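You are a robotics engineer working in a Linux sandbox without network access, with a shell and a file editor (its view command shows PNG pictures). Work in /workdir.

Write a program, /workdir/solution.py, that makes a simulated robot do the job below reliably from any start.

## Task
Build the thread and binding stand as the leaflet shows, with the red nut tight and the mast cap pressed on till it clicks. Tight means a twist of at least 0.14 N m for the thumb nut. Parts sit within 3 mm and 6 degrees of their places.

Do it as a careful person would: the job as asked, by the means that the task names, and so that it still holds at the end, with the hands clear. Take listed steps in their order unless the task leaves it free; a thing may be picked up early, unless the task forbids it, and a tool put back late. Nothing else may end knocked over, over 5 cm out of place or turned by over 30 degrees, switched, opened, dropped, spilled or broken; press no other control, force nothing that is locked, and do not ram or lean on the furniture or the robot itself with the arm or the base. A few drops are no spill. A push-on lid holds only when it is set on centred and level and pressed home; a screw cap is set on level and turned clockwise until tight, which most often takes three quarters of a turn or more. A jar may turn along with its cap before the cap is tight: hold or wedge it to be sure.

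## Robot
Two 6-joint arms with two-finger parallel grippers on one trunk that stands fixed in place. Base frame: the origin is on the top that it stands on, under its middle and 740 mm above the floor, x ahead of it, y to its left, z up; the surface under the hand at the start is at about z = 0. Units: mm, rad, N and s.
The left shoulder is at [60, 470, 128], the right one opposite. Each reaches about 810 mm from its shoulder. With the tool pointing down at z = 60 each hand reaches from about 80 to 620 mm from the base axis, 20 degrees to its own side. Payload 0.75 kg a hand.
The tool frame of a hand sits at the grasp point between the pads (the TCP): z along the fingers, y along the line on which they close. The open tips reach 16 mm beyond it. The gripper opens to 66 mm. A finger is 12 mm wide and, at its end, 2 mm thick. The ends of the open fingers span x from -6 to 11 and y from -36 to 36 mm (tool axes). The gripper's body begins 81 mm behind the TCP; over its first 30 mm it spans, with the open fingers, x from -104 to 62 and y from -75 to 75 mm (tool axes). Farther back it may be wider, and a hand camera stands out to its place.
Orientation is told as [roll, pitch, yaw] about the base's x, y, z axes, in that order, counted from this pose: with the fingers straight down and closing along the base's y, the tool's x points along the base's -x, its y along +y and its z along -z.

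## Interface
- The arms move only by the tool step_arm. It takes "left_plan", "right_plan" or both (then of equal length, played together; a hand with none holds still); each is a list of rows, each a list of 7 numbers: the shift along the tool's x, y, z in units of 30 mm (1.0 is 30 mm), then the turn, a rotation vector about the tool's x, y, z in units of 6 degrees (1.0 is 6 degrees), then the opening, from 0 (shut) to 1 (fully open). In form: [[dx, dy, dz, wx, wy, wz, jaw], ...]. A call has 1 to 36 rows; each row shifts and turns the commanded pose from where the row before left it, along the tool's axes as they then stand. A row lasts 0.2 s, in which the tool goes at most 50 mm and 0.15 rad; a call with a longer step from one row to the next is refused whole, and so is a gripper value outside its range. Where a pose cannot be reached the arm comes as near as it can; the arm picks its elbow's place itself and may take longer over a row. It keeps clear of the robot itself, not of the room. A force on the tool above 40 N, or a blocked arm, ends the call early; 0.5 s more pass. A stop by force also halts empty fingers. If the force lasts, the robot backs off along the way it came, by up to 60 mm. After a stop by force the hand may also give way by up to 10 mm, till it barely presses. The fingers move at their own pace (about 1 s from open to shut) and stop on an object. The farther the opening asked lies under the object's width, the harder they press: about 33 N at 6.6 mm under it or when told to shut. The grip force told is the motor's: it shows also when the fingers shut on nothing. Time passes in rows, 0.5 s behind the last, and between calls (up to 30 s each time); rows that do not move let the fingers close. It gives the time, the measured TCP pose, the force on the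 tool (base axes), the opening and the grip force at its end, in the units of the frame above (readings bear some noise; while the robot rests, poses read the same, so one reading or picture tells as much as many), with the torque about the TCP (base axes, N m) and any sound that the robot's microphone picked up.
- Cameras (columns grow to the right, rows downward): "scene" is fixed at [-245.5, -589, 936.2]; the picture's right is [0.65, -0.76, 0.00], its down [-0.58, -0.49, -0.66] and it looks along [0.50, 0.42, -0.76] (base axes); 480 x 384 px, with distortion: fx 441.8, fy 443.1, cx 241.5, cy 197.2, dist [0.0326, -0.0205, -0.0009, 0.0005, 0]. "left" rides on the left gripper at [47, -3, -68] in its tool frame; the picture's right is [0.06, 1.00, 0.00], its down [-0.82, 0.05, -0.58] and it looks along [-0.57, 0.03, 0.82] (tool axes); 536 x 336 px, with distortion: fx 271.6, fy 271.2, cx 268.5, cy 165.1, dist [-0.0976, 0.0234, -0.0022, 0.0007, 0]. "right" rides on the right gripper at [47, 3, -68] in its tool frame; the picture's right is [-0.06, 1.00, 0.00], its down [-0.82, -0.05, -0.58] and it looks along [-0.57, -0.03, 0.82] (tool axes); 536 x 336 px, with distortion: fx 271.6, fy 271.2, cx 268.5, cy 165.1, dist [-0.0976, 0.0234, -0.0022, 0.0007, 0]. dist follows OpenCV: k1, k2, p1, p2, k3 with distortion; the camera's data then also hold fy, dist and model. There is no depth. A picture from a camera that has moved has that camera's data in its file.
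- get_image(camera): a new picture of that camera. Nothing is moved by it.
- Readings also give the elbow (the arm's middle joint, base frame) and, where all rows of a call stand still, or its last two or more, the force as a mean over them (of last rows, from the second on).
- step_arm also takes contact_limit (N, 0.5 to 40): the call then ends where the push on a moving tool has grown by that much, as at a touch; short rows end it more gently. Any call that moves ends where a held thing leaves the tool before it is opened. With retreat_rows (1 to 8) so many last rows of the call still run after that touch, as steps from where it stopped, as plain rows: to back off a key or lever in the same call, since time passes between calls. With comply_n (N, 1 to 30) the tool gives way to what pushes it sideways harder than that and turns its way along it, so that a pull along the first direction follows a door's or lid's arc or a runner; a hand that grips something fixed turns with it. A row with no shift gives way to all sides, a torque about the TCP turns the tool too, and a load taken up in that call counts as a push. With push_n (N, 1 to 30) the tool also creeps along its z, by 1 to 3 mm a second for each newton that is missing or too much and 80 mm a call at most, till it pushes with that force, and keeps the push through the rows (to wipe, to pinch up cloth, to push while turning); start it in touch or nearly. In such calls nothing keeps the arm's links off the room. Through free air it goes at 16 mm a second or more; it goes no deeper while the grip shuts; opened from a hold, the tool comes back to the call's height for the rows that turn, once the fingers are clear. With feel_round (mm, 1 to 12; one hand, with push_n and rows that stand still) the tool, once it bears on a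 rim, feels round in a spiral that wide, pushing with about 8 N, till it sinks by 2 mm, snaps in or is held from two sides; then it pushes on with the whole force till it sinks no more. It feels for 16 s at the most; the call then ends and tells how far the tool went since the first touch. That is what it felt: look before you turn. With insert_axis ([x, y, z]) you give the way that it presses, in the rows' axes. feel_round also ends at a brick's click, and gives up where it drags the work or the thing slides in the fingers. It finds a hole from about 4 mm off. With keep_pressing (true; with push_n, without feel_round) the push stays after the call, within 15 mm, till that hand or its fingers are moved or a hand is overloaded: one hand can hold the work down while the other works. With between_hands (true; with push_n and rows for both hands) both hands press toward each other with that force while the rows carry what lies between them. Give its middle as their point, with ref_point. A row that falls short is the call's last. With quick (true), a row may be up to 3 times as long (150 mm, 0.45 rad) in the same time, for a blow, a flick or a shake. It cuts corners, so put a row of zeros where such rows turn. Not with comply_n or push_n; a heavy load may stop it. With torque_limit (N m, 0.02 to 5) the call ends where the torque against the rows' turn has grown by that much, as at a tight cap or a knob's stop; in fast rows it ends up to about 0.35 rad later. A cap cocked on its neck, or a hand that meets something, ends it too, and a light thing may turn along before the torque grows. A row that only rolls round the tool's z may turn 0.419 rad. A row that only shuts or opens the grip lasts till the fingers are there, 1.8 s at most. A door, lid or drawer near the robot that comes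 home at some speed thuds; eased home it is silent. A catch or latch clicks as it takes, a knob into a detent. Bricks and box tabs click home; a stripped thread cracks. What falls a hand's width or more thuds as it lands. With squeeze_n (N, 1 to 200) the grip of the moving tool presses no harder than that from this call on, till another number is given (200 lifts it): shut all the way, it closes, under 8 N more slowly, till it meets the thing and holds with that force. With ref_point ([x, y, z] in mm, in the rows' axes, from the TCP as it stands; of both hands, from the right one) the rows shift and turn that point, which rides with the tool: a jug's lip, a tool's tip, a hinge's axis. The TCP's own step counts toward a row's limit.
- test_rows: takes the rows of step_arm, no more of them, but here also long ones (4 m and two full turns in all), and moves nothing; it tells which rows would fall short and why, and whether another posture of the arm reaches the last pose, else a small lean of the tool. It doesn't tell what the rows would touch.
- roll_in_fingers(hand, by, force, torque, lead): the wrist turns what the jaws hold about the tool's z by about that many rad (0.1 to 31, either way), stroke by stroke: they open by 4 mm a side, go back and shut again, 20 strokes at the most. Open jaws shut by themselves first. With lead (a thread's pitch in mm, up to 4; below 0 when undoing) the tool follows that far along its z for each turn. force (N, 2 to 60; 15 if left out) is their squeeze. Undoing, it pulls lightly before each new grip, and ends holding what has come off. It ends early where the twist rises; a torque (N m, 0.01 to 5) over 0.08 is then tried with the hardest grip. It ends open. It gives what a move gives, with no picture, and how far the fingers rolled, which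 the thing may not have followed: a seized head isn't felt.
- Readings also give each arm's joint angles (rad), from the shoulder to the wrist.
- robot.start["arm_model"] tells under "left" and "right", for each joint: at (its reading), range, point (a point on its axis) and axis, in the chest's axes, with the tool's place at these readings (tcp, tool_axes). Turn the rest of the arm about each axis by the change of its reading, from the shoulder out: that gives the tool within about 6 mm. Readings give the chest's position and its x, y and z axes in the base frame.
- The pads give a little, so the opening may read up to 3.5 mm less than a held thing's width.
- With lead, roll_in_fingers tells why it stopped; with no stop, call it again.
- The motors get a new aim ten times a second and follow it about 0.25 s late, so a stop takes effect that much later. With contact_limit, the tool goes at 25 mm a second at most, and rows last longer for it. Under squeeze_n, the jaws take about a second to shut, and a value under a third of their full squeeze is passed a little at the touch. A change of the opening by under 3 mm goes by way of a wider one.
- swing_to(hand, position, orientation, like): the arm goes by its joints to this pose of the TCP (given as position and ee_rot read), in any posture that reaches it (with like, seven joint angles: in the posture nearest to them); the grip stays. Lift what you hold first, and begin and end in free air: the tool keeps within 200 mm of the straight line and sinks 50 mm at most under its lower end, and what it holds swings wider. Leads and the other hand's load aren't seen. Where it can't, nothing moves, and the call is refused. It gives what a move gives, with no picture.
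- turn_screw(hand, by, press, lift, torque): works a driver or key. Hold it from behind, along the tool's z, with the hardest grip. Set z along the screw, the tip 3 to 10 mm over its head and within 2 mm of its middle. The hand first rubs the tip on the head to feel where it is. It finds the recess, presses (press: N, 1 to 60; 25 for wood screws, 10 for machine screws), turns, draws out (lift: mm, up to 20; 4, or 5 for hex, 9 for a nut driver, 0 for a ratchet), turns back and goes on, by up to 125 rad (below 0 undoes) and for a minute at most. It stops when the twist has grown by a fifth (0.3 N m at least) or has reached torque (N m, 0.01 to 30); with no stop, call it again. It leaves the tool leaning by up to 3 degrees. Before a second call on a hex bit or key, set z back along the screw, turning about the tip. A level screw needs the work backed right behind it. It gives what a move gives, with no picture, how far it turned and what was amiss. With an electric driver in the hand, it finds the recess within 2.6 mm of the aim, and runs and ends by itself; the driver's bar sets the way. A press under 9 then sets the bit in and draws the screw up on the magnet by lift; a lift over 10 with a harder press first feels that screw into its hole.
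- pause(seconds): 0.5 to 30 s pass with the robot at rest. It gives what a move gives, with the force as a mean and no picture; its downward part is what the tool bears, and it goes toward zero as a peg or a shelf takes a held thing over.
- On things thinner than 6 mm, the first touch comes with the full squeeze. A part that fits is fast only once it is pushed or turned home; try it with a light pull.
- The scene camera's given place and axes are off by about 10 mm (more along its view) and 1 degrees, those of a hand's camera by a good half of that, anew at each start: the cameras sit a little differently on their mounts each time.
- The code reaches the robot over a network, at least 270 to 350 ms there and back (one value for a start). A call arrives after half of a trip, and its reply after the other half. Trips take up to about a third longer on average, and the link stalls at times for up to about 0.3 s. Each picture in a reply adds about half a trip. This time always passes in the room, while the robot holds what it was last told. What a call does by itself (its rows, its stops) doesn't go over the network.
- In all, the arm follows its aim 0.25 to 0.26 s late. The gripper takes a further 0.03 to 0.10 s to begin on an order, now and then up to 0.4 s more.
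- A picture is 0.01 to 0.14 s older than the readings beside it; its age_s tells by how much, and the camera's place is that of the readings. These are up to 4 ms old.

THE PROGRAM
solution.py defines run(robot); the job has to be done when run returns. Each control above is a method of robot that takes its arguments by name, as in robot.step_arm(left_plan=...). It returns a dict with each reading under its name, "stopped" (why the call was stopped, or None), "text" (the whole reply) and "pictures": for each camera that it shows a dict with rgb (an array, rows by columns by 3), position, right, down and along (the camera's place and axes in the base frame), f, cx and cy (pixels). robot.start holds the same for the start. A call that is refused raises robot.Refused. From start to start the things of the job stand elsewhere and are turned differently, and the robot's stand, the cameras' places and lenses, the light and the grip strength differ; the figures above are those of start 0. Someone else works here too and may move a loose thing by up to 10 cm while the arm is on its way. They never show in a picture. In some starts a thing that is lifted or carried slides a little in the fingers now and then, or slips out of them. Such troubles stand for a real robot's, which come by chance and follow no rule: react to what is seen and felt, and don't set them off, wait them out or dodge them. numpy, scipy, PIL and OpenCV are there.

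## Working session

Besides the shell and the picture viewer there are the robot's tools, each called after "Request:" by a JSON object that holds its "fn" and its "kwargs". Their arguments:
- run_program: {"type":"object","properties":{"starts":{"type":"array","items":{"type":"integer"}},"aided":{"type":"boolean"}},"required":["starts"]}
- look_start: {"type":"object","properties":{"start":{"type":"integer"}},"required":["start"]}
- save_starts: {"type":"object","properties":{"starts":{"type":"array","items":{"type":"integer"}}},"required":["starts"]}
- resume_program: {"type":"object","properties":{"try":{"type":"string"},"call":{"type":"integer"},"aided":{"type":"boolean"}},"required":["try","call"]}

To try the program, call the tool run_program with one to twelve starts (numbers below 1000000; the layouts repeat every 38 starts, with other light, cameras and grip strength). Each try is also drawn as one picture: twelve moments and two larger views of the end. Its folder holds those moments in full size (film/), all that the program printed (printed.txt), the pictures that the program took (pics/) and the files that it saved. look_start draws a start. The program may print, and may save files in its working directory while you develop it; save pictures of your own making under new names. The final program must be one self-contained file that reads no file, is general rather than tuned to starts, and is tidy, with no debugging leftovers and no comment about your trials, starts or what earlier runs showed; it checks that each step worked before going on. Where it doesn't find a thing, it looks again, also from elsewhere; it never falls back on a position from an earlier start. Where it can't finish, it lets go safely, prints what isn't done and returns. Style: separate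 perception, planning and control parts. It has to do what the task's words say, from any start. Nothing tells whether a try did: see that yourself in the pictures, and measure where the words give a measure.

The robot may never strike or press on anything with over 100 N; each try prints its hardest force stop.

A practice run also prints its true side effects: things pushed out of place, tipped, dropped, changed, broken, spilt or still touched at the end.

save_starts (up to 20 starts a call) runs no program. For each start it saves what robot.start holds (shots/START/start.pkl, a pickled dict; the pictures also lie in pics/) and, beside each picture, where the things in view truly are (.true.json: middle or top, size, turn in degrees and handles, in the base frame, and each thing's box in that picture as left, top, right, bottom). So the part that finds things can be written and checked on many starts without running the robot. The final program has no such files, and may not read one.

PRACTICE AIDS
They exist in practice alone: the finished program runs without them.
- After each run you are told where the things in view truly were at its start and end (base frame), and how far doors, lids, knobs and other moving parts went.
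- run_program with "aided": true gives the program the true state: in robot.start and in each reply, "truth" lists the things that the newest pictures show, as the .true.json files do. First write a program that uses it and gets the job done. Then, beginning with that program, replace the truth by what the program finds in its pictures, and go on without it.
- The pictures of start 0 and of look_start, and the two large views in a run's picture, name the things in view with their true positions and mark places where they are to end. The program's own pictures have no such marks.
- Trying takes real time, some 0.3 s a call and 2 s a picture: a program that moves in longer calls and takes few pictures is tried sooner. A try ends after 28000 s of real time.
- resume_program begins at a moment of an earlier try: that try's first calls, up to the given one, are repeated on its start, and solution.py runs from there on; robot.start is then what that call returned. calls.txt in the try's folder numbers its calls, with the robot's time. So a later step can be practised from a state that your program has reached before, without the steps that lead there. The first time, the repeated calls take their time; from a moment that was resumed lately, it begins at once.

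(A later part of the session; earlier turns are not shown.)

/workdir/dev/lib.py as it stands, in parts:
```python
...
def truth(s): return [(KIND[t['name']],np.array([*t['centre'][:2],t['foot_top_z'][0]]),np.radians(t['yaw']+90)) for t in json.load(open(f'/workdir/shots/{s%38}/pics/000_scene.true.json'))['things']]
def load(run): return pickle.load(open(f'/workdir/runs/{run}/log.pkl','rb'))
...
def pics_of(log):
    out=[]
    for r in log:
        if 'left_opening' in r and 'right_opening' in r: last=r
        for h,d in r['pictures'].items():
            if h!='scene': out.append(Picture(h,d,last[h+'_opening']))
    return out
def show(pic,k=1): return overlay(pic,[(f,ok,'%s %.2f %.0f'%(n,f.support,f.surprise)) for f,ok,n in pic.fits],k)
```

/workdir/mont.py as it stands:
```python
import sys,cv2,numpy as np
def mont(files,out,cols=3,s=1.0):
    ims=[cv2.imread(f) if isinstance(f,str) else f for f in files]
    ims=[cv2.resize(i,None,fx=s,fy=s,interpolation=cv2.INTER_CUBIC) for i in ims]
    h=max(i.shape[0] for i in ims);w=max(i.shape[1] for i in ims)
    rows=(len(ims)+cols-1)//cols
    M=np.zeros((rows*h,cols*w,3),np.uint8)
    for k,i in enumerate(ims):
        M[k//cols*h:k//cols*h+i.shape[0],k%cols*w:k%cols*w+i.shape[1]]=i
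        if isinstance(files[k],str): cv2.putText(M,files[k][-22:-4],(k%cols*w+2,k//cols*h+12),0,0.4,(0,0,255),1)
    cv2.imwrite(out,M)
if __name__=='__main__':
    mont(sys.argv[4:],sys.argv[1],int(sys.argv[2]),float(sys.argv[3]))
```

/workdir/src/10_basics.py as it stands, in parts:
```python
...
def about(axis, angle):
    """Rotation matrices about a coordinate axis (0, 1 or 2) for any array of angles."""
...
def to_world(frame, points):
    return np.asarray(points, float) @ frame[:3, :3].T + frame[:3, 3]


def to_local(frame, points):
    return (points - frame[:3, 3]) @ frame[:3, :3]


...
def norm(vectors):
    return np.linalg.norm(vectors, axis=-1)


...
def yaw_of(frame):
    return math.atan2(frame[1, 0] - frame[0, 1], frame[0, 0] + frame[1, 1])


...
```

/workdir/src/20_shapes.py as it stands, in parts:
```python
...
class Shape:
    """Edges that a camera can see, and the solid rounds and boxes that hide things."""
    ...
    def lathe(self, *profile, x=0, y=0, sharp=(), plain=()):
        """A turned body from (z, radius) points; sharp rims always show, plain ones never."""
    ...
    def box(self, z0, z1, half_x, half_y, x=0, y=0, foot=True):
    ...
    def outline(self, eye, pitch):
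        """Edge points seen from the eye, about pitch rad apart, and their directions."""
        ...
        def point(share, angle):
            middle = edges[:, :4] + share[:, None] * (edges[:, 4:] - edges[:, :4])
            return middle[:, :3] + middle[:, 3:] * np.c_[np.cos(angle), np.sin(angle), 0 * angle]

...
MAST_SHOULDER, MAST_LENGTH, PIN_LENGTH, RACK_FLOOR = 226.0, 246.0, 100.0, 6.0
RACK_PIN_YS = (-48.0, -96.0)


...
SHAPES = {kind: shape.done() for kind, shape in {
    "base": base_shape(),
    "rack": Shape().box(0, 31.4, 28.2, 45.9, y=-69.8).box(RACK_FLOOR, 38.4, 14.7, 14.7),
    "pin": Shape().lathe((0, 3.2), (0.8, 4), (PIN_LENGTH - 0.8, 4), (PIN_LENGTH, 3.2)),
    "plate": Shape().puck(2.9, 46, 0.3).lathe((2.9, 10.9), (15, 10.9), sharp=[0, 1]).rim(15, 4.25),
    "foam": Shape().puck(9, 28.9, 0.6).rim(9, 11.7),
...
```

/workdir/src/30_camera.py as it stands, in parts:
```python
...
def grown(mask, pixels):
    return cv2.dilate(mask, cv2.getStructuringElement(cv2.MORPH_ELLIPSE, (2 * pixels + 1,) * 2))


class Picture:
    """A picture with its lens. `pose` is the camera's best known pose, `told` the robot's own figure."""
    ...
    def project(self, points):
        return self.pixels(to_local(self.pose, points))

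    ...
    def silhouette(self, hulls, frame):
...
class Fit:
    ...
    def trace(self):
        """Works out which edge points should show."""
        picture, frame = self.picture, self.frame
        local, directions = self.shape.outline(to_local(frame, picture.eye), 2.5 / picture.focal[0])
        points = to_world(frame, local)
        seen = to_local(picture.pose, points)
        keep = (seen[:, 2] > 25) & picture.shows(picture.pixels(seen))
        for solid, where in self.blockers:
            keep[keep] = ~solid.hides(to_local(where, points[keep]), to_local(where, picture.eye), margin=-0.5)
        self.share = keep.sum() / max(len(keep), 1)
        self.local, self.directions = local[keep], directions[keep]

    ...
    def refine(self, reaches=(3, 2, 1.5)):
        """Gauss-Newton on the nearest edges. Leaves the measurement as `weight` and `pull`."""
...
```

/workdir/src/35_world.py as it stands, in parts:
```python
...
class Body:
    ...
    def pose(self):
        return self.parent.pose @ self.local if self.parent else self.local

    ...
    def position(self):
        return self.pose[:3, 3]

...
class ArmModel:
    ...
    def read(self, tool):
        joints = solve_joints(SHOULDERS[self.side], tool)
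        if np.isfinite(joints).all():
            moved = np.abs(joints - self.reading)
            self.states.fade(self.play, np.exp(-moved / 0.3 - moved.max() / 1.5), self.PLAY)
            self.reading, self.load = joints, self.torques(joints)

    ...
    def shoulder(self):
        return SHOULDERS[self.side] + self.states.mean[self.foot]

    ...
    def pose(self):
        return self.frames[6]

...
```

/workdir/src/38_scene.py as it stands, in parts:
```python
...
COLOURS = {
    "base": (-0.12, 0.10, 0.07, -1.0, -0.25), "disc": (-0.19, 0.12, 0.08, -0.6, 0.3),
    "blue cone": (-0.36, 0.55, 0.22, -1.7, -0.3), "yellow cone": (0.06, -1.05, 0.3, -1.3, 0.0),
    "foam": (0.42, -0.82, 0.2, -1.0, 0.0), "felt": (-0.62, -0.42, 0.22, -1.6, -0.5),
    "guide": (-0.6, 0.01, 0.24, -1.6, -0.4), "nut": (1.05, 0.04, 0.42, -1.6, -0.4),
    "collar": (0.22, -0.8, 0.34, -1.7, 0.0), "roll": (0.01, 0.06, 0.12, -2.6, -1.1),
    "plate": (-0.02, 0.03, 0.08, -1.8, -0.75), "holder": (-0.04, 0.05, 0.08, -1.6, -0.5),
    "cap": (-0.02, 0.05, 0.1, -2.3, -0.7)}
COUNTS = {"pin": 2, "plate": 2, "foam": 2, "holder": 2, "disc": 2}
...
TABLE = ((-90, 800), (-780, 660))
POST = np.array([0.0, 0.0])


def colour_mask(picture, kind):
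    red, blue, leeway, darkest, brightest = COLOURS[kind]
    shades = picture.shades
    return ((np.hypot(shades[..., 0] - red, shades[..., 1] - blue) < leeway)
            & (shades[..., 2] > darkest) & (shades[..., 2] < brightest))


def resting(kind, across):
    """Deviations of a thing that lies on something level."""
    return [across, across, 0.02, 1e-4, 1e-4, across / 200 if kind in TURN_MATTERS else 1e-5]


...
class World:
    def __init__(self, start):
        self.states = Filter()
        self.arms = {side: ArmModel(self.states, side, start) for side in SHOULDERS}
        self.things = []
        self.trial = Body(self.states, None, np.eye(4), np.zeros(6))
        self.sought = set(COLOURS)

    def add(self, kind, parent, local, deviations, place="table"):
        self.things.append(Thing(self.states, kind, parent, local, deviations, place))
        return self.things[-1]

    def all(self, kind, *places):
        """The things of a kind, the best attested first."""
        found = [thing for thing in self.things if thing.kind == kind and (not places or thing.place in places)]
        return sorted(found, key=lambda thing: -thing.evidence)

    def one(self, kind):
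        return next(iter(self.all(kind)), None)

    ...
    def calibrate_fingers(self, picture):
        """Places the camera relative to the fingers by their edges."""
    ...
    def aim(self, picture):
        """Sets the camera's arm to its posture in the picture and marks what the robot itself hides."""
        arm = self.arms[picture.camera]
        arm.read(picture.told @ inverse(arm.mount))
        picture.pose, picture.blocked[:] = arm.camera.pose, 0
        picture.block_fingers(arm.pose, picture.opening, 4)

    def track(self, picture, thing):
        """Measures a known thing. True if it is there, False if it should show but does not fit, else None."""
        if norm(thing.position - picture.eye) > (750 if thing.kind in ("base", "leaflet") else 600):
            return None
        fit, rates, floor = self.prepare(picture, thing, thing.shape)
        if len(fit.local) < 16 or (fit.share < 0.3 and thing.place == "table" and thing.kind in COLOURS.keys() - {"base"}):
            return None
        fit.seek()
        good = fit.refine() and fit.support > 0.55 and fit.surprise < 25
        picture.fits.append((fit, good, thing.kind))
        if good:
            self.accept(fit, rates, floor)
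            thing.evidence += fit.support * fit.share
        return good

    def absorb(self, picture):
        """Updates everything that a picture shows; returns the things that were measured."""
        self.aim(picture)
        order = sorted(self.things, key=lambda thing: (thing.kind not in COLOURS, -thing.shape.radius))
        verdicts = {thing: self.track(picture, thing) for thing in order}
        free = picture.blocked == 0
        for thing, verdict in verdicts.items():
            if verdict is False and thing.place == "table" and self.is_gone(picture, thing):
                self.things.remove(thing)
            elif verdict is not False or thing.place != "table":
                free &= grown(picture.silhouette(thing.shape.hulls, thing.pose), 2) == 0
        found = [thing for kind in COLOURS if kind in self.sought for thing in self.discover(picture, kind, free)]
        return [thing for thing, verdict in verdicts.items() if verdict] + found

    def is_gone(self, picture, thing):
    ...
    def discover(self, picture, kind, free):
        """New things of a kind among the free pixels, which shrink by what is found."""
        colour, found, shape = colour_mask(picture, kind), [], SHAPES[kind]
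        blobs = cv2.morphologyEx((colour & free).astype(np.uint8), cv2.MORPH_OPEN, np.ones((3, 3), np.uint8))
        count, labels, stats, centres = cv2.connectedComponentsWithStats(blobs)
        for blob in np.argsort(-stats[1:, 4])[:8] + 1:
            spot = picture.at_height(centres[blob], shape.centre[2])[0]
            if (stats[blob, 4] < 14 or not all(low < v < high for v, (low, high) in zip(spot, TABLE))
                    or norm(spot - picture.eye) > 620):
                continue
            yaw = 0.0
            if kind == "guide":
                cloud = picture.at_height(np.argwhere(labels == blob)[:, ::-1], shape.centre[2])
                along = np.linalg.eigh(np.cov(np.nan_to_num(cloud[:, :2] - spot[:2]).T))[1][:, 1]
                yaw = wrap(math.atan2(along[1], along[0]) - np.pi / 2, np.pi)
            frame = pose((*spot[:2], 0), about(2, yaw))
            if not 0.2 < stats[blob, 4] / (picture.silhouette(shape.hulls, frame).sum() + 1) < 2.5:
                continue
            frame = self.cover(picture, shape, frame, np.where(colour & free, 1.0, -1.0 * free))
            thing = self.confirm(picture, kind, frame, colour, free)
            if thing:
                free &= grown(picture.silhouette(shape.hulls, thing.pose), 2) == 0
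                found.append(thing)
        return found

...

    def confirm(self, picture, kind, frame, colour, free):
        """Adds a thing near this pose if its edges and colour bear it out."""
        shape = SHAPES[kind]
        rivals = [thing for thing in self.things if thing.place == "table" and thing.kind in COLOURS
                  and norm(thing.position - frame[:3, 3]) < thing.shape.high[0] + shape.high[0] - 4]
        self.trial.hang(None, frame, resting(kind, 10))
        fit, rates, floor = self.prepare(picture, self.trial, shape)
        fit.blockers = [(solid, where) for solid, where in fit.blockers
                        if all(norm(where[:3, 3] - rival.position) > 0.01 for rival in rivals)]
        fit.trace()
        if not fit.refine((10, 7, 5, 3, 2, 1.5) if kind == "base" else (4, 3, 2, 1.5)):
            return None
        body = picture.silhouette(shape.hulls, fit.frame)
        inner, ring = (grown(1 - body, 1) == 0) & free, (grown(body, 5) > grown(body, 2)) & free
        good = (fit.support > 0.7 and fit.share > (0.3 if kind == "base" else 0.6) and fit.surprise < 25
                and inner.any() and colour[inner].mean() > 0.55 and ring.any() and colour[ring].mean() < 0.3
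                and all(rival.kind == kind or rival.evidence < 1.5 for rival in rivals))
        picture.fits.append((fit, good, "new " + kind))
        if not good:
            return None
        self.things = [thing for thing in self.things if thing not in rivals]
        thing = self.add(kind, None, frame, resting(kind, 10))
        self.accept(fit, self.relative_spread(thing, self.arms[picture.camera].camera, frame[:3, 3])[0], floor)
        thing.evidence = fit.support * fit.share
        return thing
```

View /workdir/v/a.png

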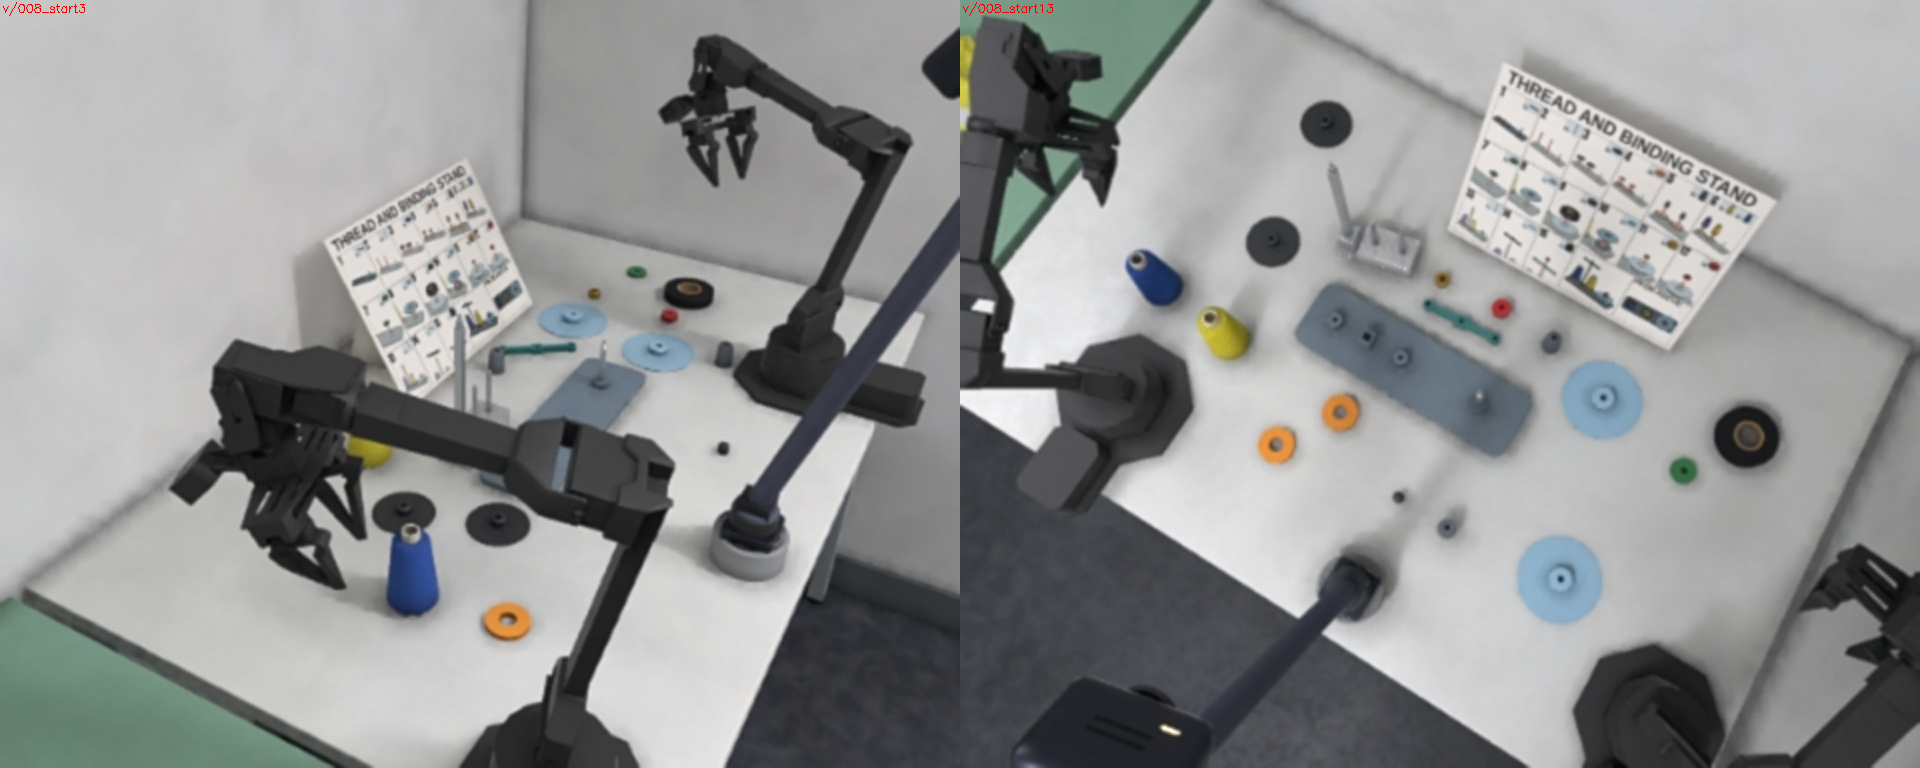

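```bash
cd /workdir && cat > t.py <<'E'
exec(open('/workdir/dev/lib.py').read())
from scipy.optimize import least_squares
for run,uv in(('008_start13',[(544,63),(817,199),(711,350),(489,230)]),('008_start3',[(324,241),(466,158),(532,301),(409,401)])):
    sc=Picture('scene',[r for r in load(run) if 'scene' in r['pictures']][-1]['pictures']['scene'])
    def f(x):
        w,l,a=x[3:]; P=np.array([(l*np.sin(a),w/2,l*np.cos(a)),(l*np.sin(a),-w/2,l*np.cos(a)),(0,-w/2,0),(0,w/2,0)])
        return (sc.project(to_world(pose((x[0],x[1],2),about(2,x[2])),P))-(np.array(uv)+.5)/2+.5).ravel()
    r=least_squares(f,[580,0,0,425,300,.5]); print(r.x,np.abs(r.fun).max())
ims=[]
for run,h,i in(('008_start13','right',-2),('008_start3','right',-2),('008_start30','left',-1)):
    p=[p for p in pics_of(load(run)) if p.camera==h][i]
    w=cv2.GaussianBlur(p.shades[...,0]-p.shades[...,1],(0,0),1.5)
    g=np.clip(p.shades[...,2],-1,.3); bh=cv2.morphologyEx(g,cv2.MORPH_BLACKHAT,np.ones((19,19),np.uint8))
    ims+=[show(p),cv2.cvtColor(np.clip(128+w*1000,0,255).astype(np.uint8),8),cv2.cvtColor(np.clip(bh*600,0,255).astype(np.uint8),8)]
mont(ims,'v/a.png',3,.8)
E
OMP_NUM_THREADS=1 python t.py
```

```text
[574.78 -33.84   0.   417.39 293.82   0.55] 0.3048246804920609
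[ 598.21 -253.58   -0.03  403.83  290.19    0.54] 0.3950271830649683
```

View /workdir/v/a.png

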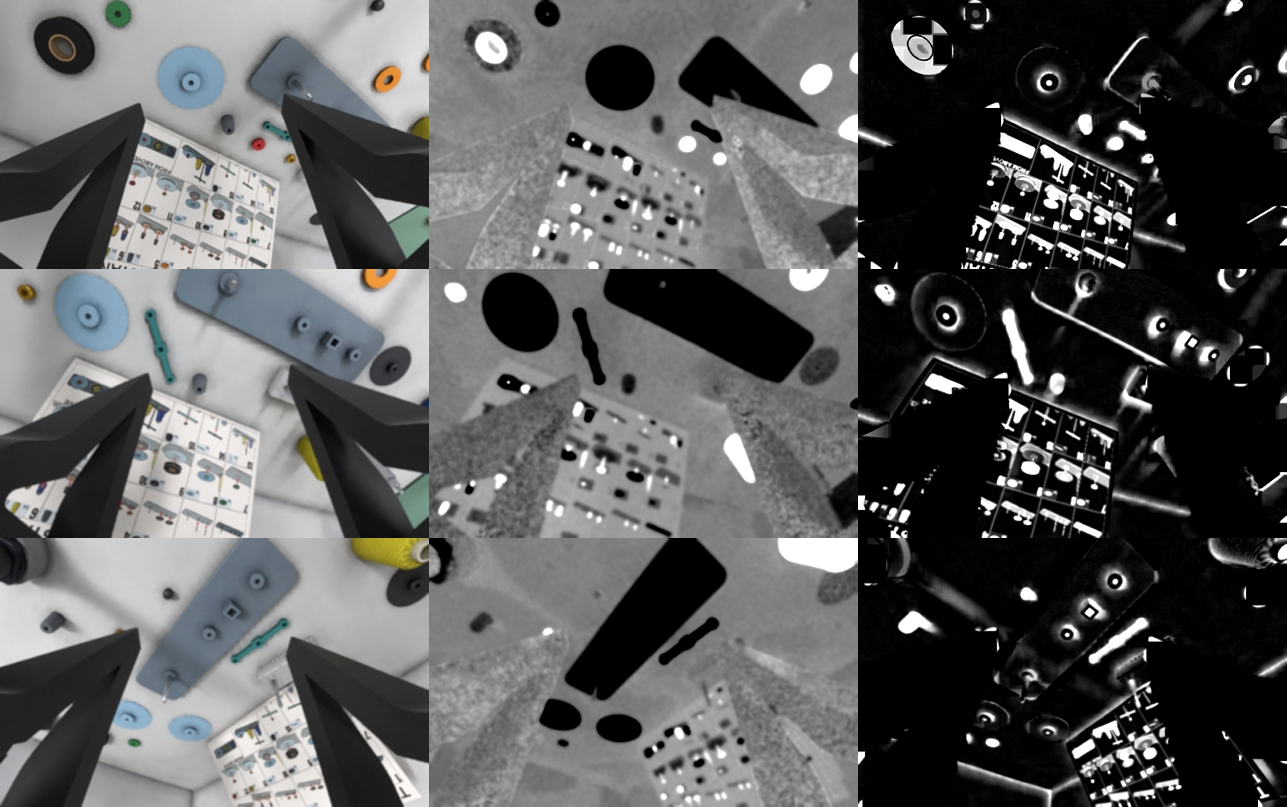

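```bash
cd /workdir && python - <<'E'
p='/workdir/src/20_shapes.py';s=open(p).read()
s=s.replace('''    "pin": Shape()''','''    "leaflet": Shape().box(0, 297, 1.5, 210, x=1.5),
    "arm foot": Shape().lathe((0, 110), (20, 110)).lathe((20, 62), (130, 62)).box(0, 60, 60, 45, x=-140),
    "post": Shape().lathe((0, 52), (70, 52), (130, 30)),
    "pin": Shape()''')
s=s.replace("RACK_PIN_YS = (-48.0, -96.0)","RACK_PIN_YS = (-48.0, -96.0)\nLEAFLET_LEAN = 0.545")
open(p,'w').write(s)
p='/workdir/src/38_scene.py';s=open(p).read()
s=s.replace("POST = np.array([0.0, 0.0])\n","")
s=s.replace("        self.sought = set(COLOURS)\n","""        self.sought = set(COLOURS)
        self.fixtures = [(SHAPES["arm foot"], pose((*shoulder[:2], 0))) for shoulder in SHOULDERS.values()]
        self.fixtures.append((SHAPES["post"], pose()))
""")
s=s.replace("""        free = picture.blocked == 0
        for thing, verdict in verdicts.items():""","""        free = picture.blocked == 0
        for shape, frame in self.fixtures:
            free &= picture.silhouette(shape.hulls, frame) == 0
        for thing, verdict in verdicts.items():""")
s=s.replace("""elif verdict is not False or thing.place != "table":""","""elif verdict is not False or thing.place != "table" or thing.kind not in COLOURS:""")
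s=s.replace("""        found = [thing for kind in COLOURS if kind in self.sought for thing in self.discover(picture, kind, free)]
""","""        found = [thing for kind in COLOURS if kind in self.sought for thing in self.discover(picture, kind, free)]
        picture.free = free
""")
s+='''
    def votes(self, pictures, merit_of, points, frames):
        """For each pose, the merit that the pictures hold at the points, per point."""
        spots = (np.einsum("kij,nj->kni", frames[:, :3, :3], points) + frames[:, None, :3, 3]).astype(np.float32)
        total = np.zeros(len(frames))
        for picture in pictures:
            local = to_local(picture.pose.astype(np.float32), spots)
            pixels = np.rint(picture.pixels(local)).astype(int)
            inside = ((pixels >= 0) & (pixels < picture.size)).all(axis=-1) & (local[..., 2] < 750)
            pixels[~inside] = 0
            total += (merit_of[picture][pixels[..., 1], pixels[..., 0]] * inside).mean(axis=1)
        return total

    def find_leaflet(self, pictures):
        """The leaflet is the board that is covered in fine print."""
        merit_of = {}
        for picture in pictures:
            busy = (picture.structure[..., 0] + picture.structure[..., 2] > 9) & (grown(np.uint8(~picture.free), 3) == 0)
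            share = cv2.blur(np.float32(busy), (13, 13))
            paper = cv2.dilate(picture.shades[..., 2], np.ones((13, 13))) > -0.3
            merit_of[picture] = np.clip(share * 4 - 1, -1, 1) * picture.free * paper
        points = np.array([(0, y, z) for y in np.linspace(-195, 195, 9) for z in np.linspace(20, 280, 5)])
        best = np.array([(TABLE[0][1] + 300) / 2, 0.0, 0.0])
        for reach, step in (((250, 600, 0.0), (20, 20, 1)), ((20, 20, 0.12), (5, 5, 0.04))):
            grid = best + np.stack(np.meshgrid(*(np.arange(-r, r + s / 2, s) for r, s in zip(reach, step))), -1).reshape(-1, 3)
            frames = pose(grid * (1, 1, 0), about(2, grid[:, 2]) @ about(1, LEAFLET_LEAN))
            votes = self.votes(pictures, merit_of, points, frames)
            best = grid[votes.argmax()]
        if votes.max() > 0.3:
            self.add("leaflet", None, frames[votes.argmax()], [6, 10, 0.02, 1e-4, 1e-4, 0.03])
        return votes.max()

    def find_rack(self, pictures):
        """The rack shows by the three grey poles that stand in it."""
        merit_of = {}
        for picture in pictures:
            shades = picture.shades
            ridge = cv2.morphologyEx(np.maximum(shades[..., 2], -0.8), cv2.MORPH_BLACKHAT, np.ones((21, 21), np.uint8))
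            grey = (norm(shades[..., :2]) < 0.06) & (shades[..., 2] > -0.8)
            merit_of[picture] = (np.clip(ridge * 10 - 0.7, -0.7, 1) * grey - 0.7 * ~grey) * picture.free
        mast = np.array([(0, 0, z) for z in np.linspace(50, 220, 8)])
        pins = np.array([(0, y, z) for y in RACK_PIN_YS for z in np.linspace(45, 100, 4)])
        grid = np.stack(np.meshgrid(np.arange(150, TABLE[0][1] - 100, 5), np.arange(-400, 560, 5), [0]), -1).reshape(-1, 3)
        spots = grid[np.argsort(-self.votes(pictures, merit_of, mast, pose(grid)))[:25]]
        nearby = np.array([(x, y, 0) for x in (-1.25, 1.25) for y in (-1.25, 1.25)])
        frames = pose((spots[:, None] + nearby).reshape(-1, 1, 3), about(2, np.arange(0, 2 * np.pi, 0.03))).reshape(-1, 4, 4)
        votes = self.votes(pictures, merit_of, np.vstack([mast[::2], pins]), frames)
        if votes.max() > 0.8:
            rack = self.add("rack", None, frames[votes.argmax()], [2, 2, 0.02, 1e-4, 1e-4, 0.03])
            for kind, y in (("mast", 0), ("pin", RACK_PIN_YS[0]), ("pin", RACK_PIN_YS[1])):
                slack = [0.2, 0.2, 0.05, 0.008, 0.008, 0.02 if kind == "mast" else 1e-5]
                self.add(kind, rack, pose((0, y, RACK_FLOOR)), slack, "rack")
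        return votes.max()
'''
open(p,'w').write(s)
E
cat > t2.py <<'E'
exec(open('/workdir/dev/lib.py').read())
def survey(run):
    log=load(run); W=World(log[0]); P=pics_of(log)
    for p in sorted(P,key=lambda p:p.opening)[:4]+P[2:6]:
        W.aim(p); W.calibrate_fingers(p)
    for p in P: W.absorb(p)
    for p in P: W.aim(p)
    t=time.time(); a=W.find_leaflet(P); L=W.one('leaflet'); t1=time.time()-t
    W.things=[t for t in W.things if t.evidence>1.2 or t is L]
    for p in P: p.fits=[]; W.absorb(p)
    t=time.time(); b=W.find_rack(P); t2=time.time()-t
    W.things=[t for t in W.things if t.evidence>2.2 or t.kind not in COLOURS]
    for p in P: p.fits=[]; W.absorb(p)
    print('   votes',round(a,2),round(b,2),'times',round(t1,1),round(t2,1),'leaf',L.position-W.one('base').position,round(yaw_of(L.pose),3),round(L.evidence,1))
    return W,P
if __name__=='__main__':
  for run in sys.argv[1:] or [r[5:] for r in sorted(glob.glob('runs/008_*'))]:
    s=int(run.split('start')[1]); t=time.time(); W,P=survey(run); T=truth(s); E=[];msg=''
    for k in list(COLOURS)+['pin','mast','rack']:
        A=W.all(k); n=COUNTS.get(k,1)
        if len(A)!=n or A[-1].evidence<1.5: msg+=f' {k}:'+str([(a.position[:2].round().tolist(),round(float(a.evidence),1)) for a in A])
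    for k,p,y in T:
        if W.all(k): E.append(min([a.position-p for a in W.all(k)],key=norm))
    E=np.array(E); m=np.median(E,0)
    print(run,round(time.time()-t),W.one('base').position[:2],round(np.degrees(yaw_of(W.one('base').pose)),1),'bias',m[:2],'max',norm(E-m).max().round(1),msg)
    if len(sys.argv)>1: mont([show(p) for p in P[:12]],'v/a.png',3,1)
E
OMP_NUM_THREADS=1 python t2.py
```

```text
   votes 3.3 4.35 times 0.5 3.0 leaf [ 239.29 -103.27   -0.7 ] -0.108 0.6
008_start10 41 [284.93 -97.79] 0.2 bias [-4.94 -0.13] max 2.8 
   votes 3.87 6.44 times 0.6 2.4 leaf [ 234.59 -118.82   -3.58] -0.081 0.3
008_start13 34 [340.71 103.64] -0.1 bias [1.09 1.56] max 2.3 
   votes 3.96 6.06 times 0.5 2.1 leaf [227.34 -89.09  -0.88] -0.051 2.1
008_start14 32 [332.43   3.22] -0.4 bias [-7.39  0.78] max 4.3 
   votes 3.86 7.97 times 0.5 2.6 leaf [ 246.43 -109.52   -3.48] -0.071 3.8
008_start2 36 [284.02  50.75] -1.6 bias [-4.32 -3.38] max 15.8  cap:[([188.0, -116.0], 15.0), ([739.0, 98.0], 0.7)]
   votes 2.87 6.14 times 0.5 2.4 leaf [253.87 -97.67   4.36] 0.054 5.6
008_start20 41 [ 339.63 -101.22] 1.3 bias [-1.57 -3.6 ] max 13.0 
   votes 3.27 6.56 times 0.5 2.3 leaf [ 247.35 -101.81   -3.91] 0.012 7.5
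008_start24 33 [329.08 -95.84] 0.2 bias [-10.8    1.72] max 3.9 
   votes 2.27 5.9 times 0.5 2.2 leaf [ 236.58 -119.12    0.82] -0.042 1.3
008_start3 32 [ 340.86 -150.7 ] -0.2 bias [ 1.95 -2.67] max 398.6  holder:[([525.0, -244.0], 10.7)]
   votes 3.35 4.21 times 0.5 2.2 leaf [257.33 -91.72  11.34] -0.043 2.7
008_start30 37 [347.62  53.82] -0.2 bias [7.46 1.63] max 3.7 
   votes 3.74 5.06 times 0.5 2.1 leaf [ 236.18 -102.81    4.21] -0.088 1.3
008_start34 43 [ 236.14 -102.9 ] -0.6 bias [-1.38 -5.84] max 7.2 
   votes 3.35 5.73 times 0.5 2.2 leaf [ 225.79 -111.05    0.74] -0.088 3.2
008_start37 32 [332.06  53.74] -1.5 bias [-6.76 -1.28] max 14.4 
   votes 3.37 5.26 times 0.5 2.2 leaf [225.65 -94.65  -3.31] -0.167 0.4
008_start6 35 [335.99 -97.48] -0.1 bias [-3.64  0.74] max 101.2  cap:[([446.0, -82.0], 1.0)] pin:[([526.0, 91.0], 0.2), ([571.0, 74.0], 0.0)] mast:[([481.0, 108.0], 0.4)] rack:[([481.0, 108.0], 0.0)]
   votes 3.61 8.1 times 0.5 2.1 leaf [ 219.22 -150.44    1.87] -0.118 0.5
008_start9 32 [334.73 106.12] 0.9 bias [-6.36  4.82] max 7.9  cap:[([512.0, -64.0], 1.0)]
```

```bash
cd /workdir && python - <<'E'
p='/workdir/src/38_scene.py';s=open(p).read()
s=s.replace("""        if norm(thing.position - picture.eye) > (750 if thing.kind in ("base", "leaflet") else 600):""","""        if thing.kind == "leaflet" or norm(thing.position - picture.eye) > (750 if thing.kind == "base" else 600):""")
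s=s.replace("""            votes = self.votes(pictures, merit_of, points, frames)
""","""            votes = self.votes(pictures, merit_of, points, frames) - self.votes(pictures, merit_of, margin, frames) / 2
""")
s=s.replace("""        best = np.array([(TABLE[0][1]""","""        margin = np.array([(-10, y, -15) for y in np.linspace(-195, 195, 9)]
                          + [(0, y, z) for y in (-225, 225) for z in np.linspace(20, 280, 4)])
        best = np.array([(TABLE[0][1]""")
s=s.replace("""0.7 * ~grey) * picture.free""","""0.7 * ~grey) * (picture.blocked == 0)""")
s=s.replace("""self.add("leaflet", None, frames[votes.argmax()], [6, 10, 0.02, 1e-4, 1e-4, 0.03])""","""self.add("leaflet", None, frames[votes.argmax()], np.zeros(6))""")
open(p,'w').write(s)
p='/workdir/src/30_camera.py';s=open(p).read()
s=s.replace("""        local, directions = self.shape.outline(to_local(frame, picture.eye), 2.5 / picture.focal[0])
""","""        eye = to_local(frame, picture.eye)
        local, directions = self.shape.outline(eye, min(2.5 / picture.focal[0], 0.2 * self.shape.radius / norm(eye)))
""")
open(p,'w').write(s)
E
cat > dev/par.sh <<'E'
#!/bin/bash
# par.sh script args... : runs the script on each argument, two at a time
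s=$1; shift; printf '%s\n' "$@" | OMP_NUM_THREADS=1 OPENBLAS_NUM_THREADS=1 xargs -P2 -n1 python $s
E
chmod +x dev/par.sh; sed -i "s#'v/a.png',3,1#'v/%s.png'%run,3,1#; s#P\[:12\]#P[3::2][:9]#" t2.py; dev/par.sh t2.py $(ls runs | grep 008_)
```

```text
   votes 5.11 6.6 times 0.9 3.2 leaf [ 223.84 -123.46   -0.01] -0.04 0.0
008_start13 46 [341.16 103.46] 0.1 bias [1.44 1.4 ] max 2.1 
   votes 4.34 5.6 times 0.8 2.9 leaf [230.73 -93.59  -0.01] -0.08 0.0
008_start10 51 [289.27 -96.41] 0.3 bias [-0.6  1.3] max 2.9  cap:[([341.0, -481.0], 16.7), ([526.0, -4.0], 3.6), ([428.0, 69.0], 2.6), ([436.0, 48.0], 2.3), ([499.0, -20.0], 1.0)]
   votes 5.28 6.6 times 1.0 2.2 leaf [202.79 -98.57  -0.  ] 0.04 0.0
008_start14 39 [337.21   3.57] -0.1 bias [-2.52  1.23] max 1.5 
   votes 4.54 8.27 times 0.9 2.6 leaf [ 238.87 -113.44   -0.  ] 0.0 0.0
008_start2 43 [286.13  53.44] 0.2 bias [-3.7   0.93] max 2.0 
   votes 3.99 6.96 times 0.6 2.1 leaf [218.07 -79.39  -0.01] -0.12 0.0
008_start20 38 [ 341.93 -100.61] 0.1 bias [ 2.02 -2.59] max 1.8  cap:[([455.0, 69.0], 9.4), ([128.0, -326.0], 9.0), ([481.0, 107.0], 3.7)]
   votes 3.86 7.72 times 0.6 1.9 leaf [229.77 -73.03  -0.01] -0.12 0.0
008_start24 31 [340.23 -96.97] 0.2 bias [0.35 0.56] max 4.0 
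   votes 3.48 6.05 times 0.9 2.1 leaf [ 223.97 -104.7    -0.01] -0.08 0.0
008_start3 37 [ 336.03 -150.3 ] 0.5 bias [-3.69 -1.76] max 401.0  holder:[([521.0, -242.0], 10.7)]
   votes 5.17 6.13 times 0.8 2.4 leaf [151.35 -12.13  -0.  ] -0.04 0.0
008_start30 41 [338.65  52.13] 0.1 bias [-1.4   0.05] max 2.9  cap:[([240.0, 82.0], 35.5), ([649.0, -179.0], 0.8), ([640.0, -171.0], 0.5)] pin:[([523.0, 68.0], 3.5), ([530.0, 115.0], 1.1)] mast:[([538.0, 162.0], 1.3)] rack:[([537.0, 162.0], 0.7)]
   votes 4.59 5.81 times 0.7 2.6 leaf [ 209.51 -119.39   -0.01] 0.04 0.0
008_start37 34 [335.49  54.39] 0.2 bias [-4.23  2.5 ] max 2.2 
   votes 4.3 5.62 times 0.7 3.0 leaf [232.75 -81.74   0.  ] -0.08 0.0
008_start34 51 [ 237.25 -103.26] -0.2 bias [-1.45 -5.62] max 3.1  cap:[([55.0, -264.0], 8.2), ([161.0, 62.0], 5.0), ([149.0, -272.0], 0.6)]
   votes 4.96 6.77 times 0.9 2.6 leaf [125.91   6.44   0.  ] -0.04 0.0
008_start6 38 [339.09 -96.44] -0.1 bias [-0.16  1.61] max 3.3  cap:[([450.0, -81.0], 32.0), ([642.0, -333.0], 0.5)] pin:[([531.0, 35.0], 0.0), ([526.0, -13.0], 0.0)] rack:[([535.0, 82.0], 0.0)]
   votes 5.37 8.09 times 0.6 1.9 leaf [ 204.31 -174.65   -0.01] 0.04 0.0
008_start9 34 [335.69 104.65] 0.7 bias [-5.09  2.99] max 5.9 
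```

View /workdir/v/008_start3.png

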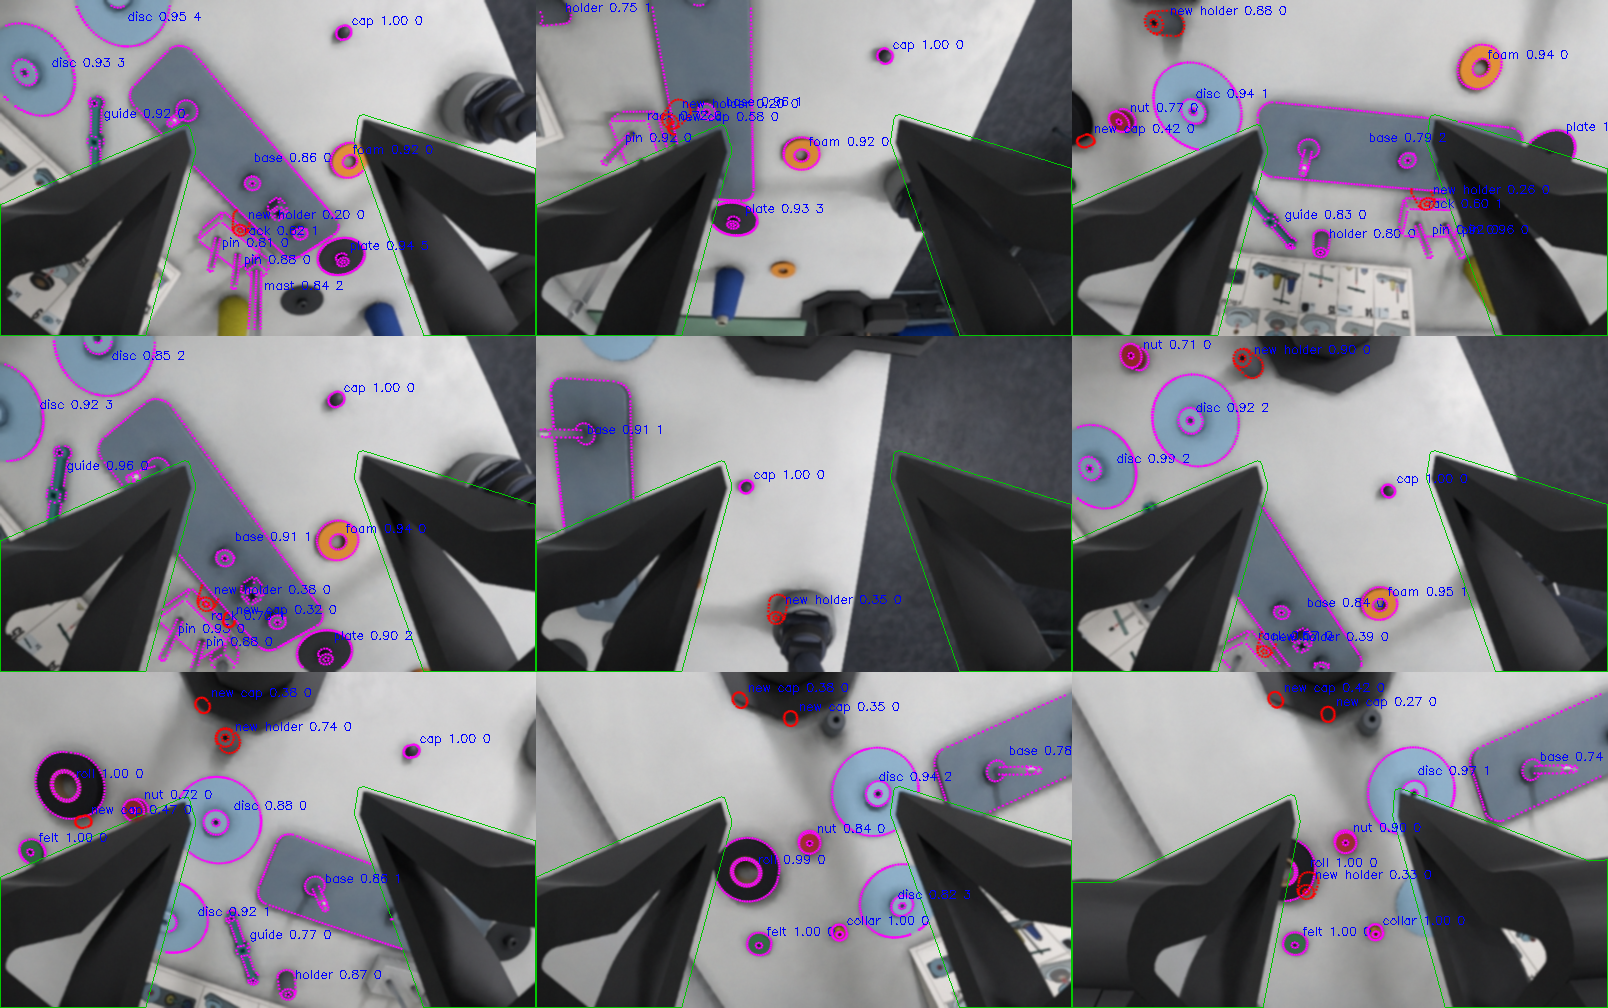

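```bash
cd /workdir && cat > t.py <<'E'
exec(open('/workdir/dev/lib.py').read())
ims=[]
for run,h,i in(('008_start6','right',-2),('008_start6','left',-1),('008_start30','right',1),('008_start14','right',3)):
    p=[p for p in pics_of(load(run)) if p.camera==h][i]
    busy=(p.structure[...,0]+p.structure[...,2]>9); share=cv2.blur(np.float32(busy),(13,13))
    g=p.shades[...,2]; paper=cv2.morphologyEx(g,cv2.MORPH_CLOSE,np.ones((9,9),np.uint8))
    w=cv2.GaussianBlur(p.shades[...,0]-p.shades[...,1],(0,0),1)
    ims+=[show(p),cv2.cvtColor(np.uint8(np.clip(share*4-1,-1,1)*127+128),8),cv2.cvtColor(np.uint8((paper>-.2)*(paper-g>.08)*255),8),cv2.cvtColor(np.uint8((w>.03)*(w<.12)*(g>-.2)*255),8)]
mont(ims,'v/a.png',4,.7)
E
OMP_NUM_THREADS=1 python t.py
```

```text
(no output)
```

View /workdir/v/a.png

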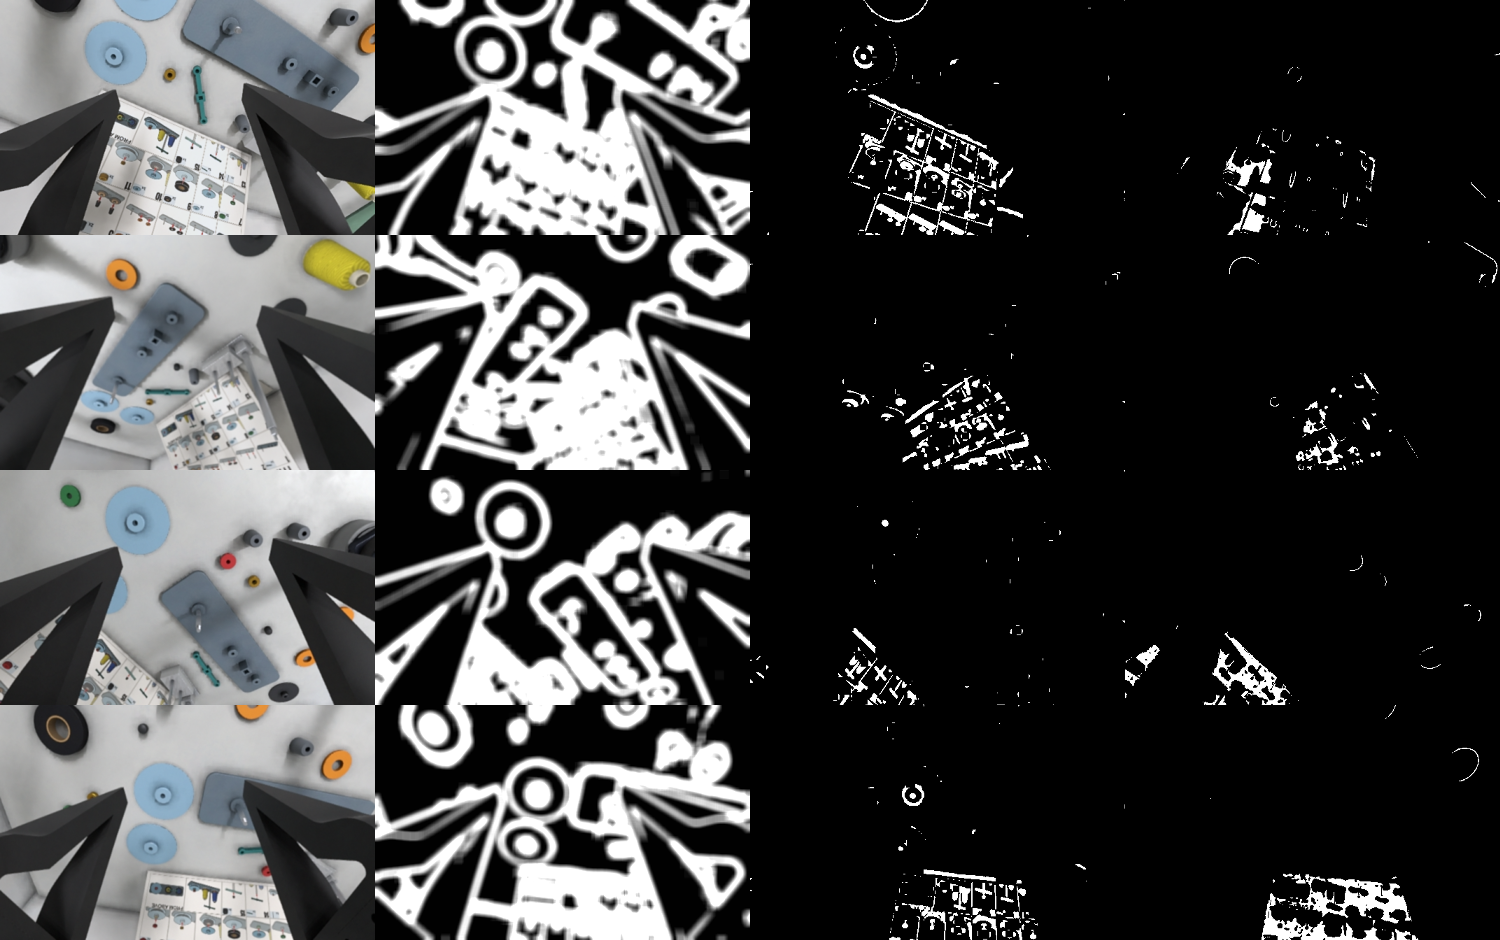

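```bash
cd /workdir && python - <<'E'
p='/workdir/src/38_scene.py';s=open(p).read()
a=s.index("            busy = (picture.structure");b=s.index("        points = np.array([(0, y, z) for y in np.linspace(-195")
s=s[:a]+'''            paper = cv2.morphologyEx(picture.shades[..., 2], cv2.MORPH_CLOSE, np.ones((9, 9)))
            marks = np.uint8((paper > -0.2) & (paper - picture.shades[..., 2] > 0.08) & picture.free)
            printed = cv2.morphologyEx(cv2.morphologyEx(marks, cv2.MORPH_CLOSE, np.ones((21, 21))), cv2.MORPH_OPEN, np.ones((11, 11)))
            merit_of[picture] = (1.6 * printed - 0.6) * picture.free
'''+s[b:]
s=s.replace('''        body = picture.silhouette(shape.hulls, fit.frame)
        inner, ring = (grown(1 - body, 1) == 0) & free, (grown(body, 5) > grown(body, 2)) & free
        good = (fit.support > 0.7 and fit.share > (0.3 if kind == "base" else 0.6) and fit.surprise < 25
                and inner.any() and colour[inner].mean() > 0.55 and ring.any() and colour[ring].mean() < 0.3
''','''        good = (fit.support > 0.7 and fit.share > (0.3 if kind == "base" else 0.6) and fit.surprise < 25
                and stands_out(picture, kind, fit.frame, free)
''')
s=s.replace("def confirm(self, picture, kind, frame, colour, free):","def confirm(self, picture, kind, frame, free):").replace("self.confirm(picture, kind, frame, colour, free)","self.confirm(picture, kind, frame, free)")
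s=s.replace('''def resting(kind''','''def stands_out(picture, kind, frame, free):
    """Whether a thing's silhouette has its colour, and most of what lies round it has another."""
    body = picture.silhouette(SHAPES[kind].hulls, frame)
    inner, ring = (grown(1 - body, 1) == 0) & free, (grown(body, 5) > grown(body, 2)) & free
    if not inner.any() or not ring.any():
        return False
    unlike = norm((picture.shades[ring] - np.median(picture.shades[inner], axis=0)) * (3, 3, 1))
    return colour_mask(picture, kind)[inner].mean() > 0.55 and np.mean(unlike > (0.6 if kind == "cap" else 0.25)) > 0.55


def resting(kind''')
s=s.replace('''"cap": (-0.02, 0.05, 0.1, -2.3, -0.7)''','''"cap": (-0.02, 0.05, 0.1, -2.3, -0.8)''')
s=s.replace('''        good = fit.refine() and fit.support > 0.55 and fit.surprise < 25
''','''        good = fit.refine() and fit.support > 0.55 and fit.surprise < 25
        if good and thing.place == "table" and thing.kind in COLOURS and thing.evidence < 4:
            good = stands_out(picture, thing.kind, fit.frame, picture.blocked == 0)
''')
s=s.replace("free &= picture.silhouette(shape.hulls, frame) == 0","free &= grown(picture.silhouette(shape.hulls, frame), 3) == 0")
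open(p,'w').write(s)
E
dev/par.sh t2.py $(ls runs | grep 008_)
```

```text
   votes 4.95 6.54 times 1.1 2.5 leaf [ 231.76 -138.47   -0.01] 0.0 0.0
008_start13 48 [343.24 103.47] -0.0 bias [3.61 1.44] max 2.1 
   votes 3.97 5.6 times 1.1 3.0 leaf [252.78 -99.74  -0.  ] 0.0 0.0
008_start10 50 [292.22 -95.26] 0.2 bias [2.56 2.57] max 2.5 
   votes 4.57 8.13 times 1.2 2.7 leaf [ 251.44 -105.14   -0.  ] 0.08 0.0
008_start2 43 [283.56  50.14] 0.2 bias [-6.4  -2.48] max 2.6 
   votes 5.34 6.57 times 1.1 2.6 leaf [241.02 -98.23  -0.01] 0.04 0.0
008_start14 50 [338.98   3.23] -0.1 bias [-0.92  0.82] max 2.0 
   votes 4.32 6.95 times 0.9 2.2 leaf [ 247.18 -103.2    -0.01] 0.04 0.0
008_start20 40 [ 342.82 -101.8 ] -0.1 bias [ 3.24 -3.94] max 2.0 
   votes 3.74 7.72 times 0.7 2.3 leaf [ 244.78 -112.82   -0.01] 0.08 0.0
008_start24 41 [340.22 -97.18] 0.2 bias [0.34 0.44] max 3.7 
   votes 2.13 6.05 times 0.8 3.2 leaf [248.91 -79.5   -0.01] 0.08 0.0
008_start3 42 [ 336.09 -150.5 ] 0.5 bias [-2.98 -2.19] max 5.8 
   votes 4.29 6.12 times 1.0 2.6 leaf [ 251.76 -102.48    0.  ] 0.0 0.0
008_start30 45 [343.24  52.48] -0.2 bias [2.98 0.21] max 5.1 
   votes 4.27 5.8 times 0.8 3.1 leaf [ 249.6  -104.32   -0.01] 0.04 0.0
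008_start37 39 [335.4   54.32] 0.2 bias [-4.32  2.44] max 2.2 
   votes 4.71 5.68 times 0.7 3.2 leaf [ 242.08 -101.57    0.  ] -0.04 0.0
008_start34 50 [ 237.92 -103.43] -0.2 bias [-0.77 -5.8 ] max 3.1  cap:[([56.0, -264.0], 8.2), ([162.0, 62.0], 0.8)]
   votes 4.19 6.79 times 0.8 2.6 leaf [232.38 -88.48   0.01] -0.08 0.0
008_start6 40 [337.62 -96.52] 0.0 bias [-1.56  1.49] max 3.0 
   votes 4.49 8.09 times 0.7 2.7 leaf [ 249.47 -154.57   -0.01] 0.0 0.0
008_start9 41 [335.53 104.57] 0.7 bias [-5.27  2.93] max 6.0 
```

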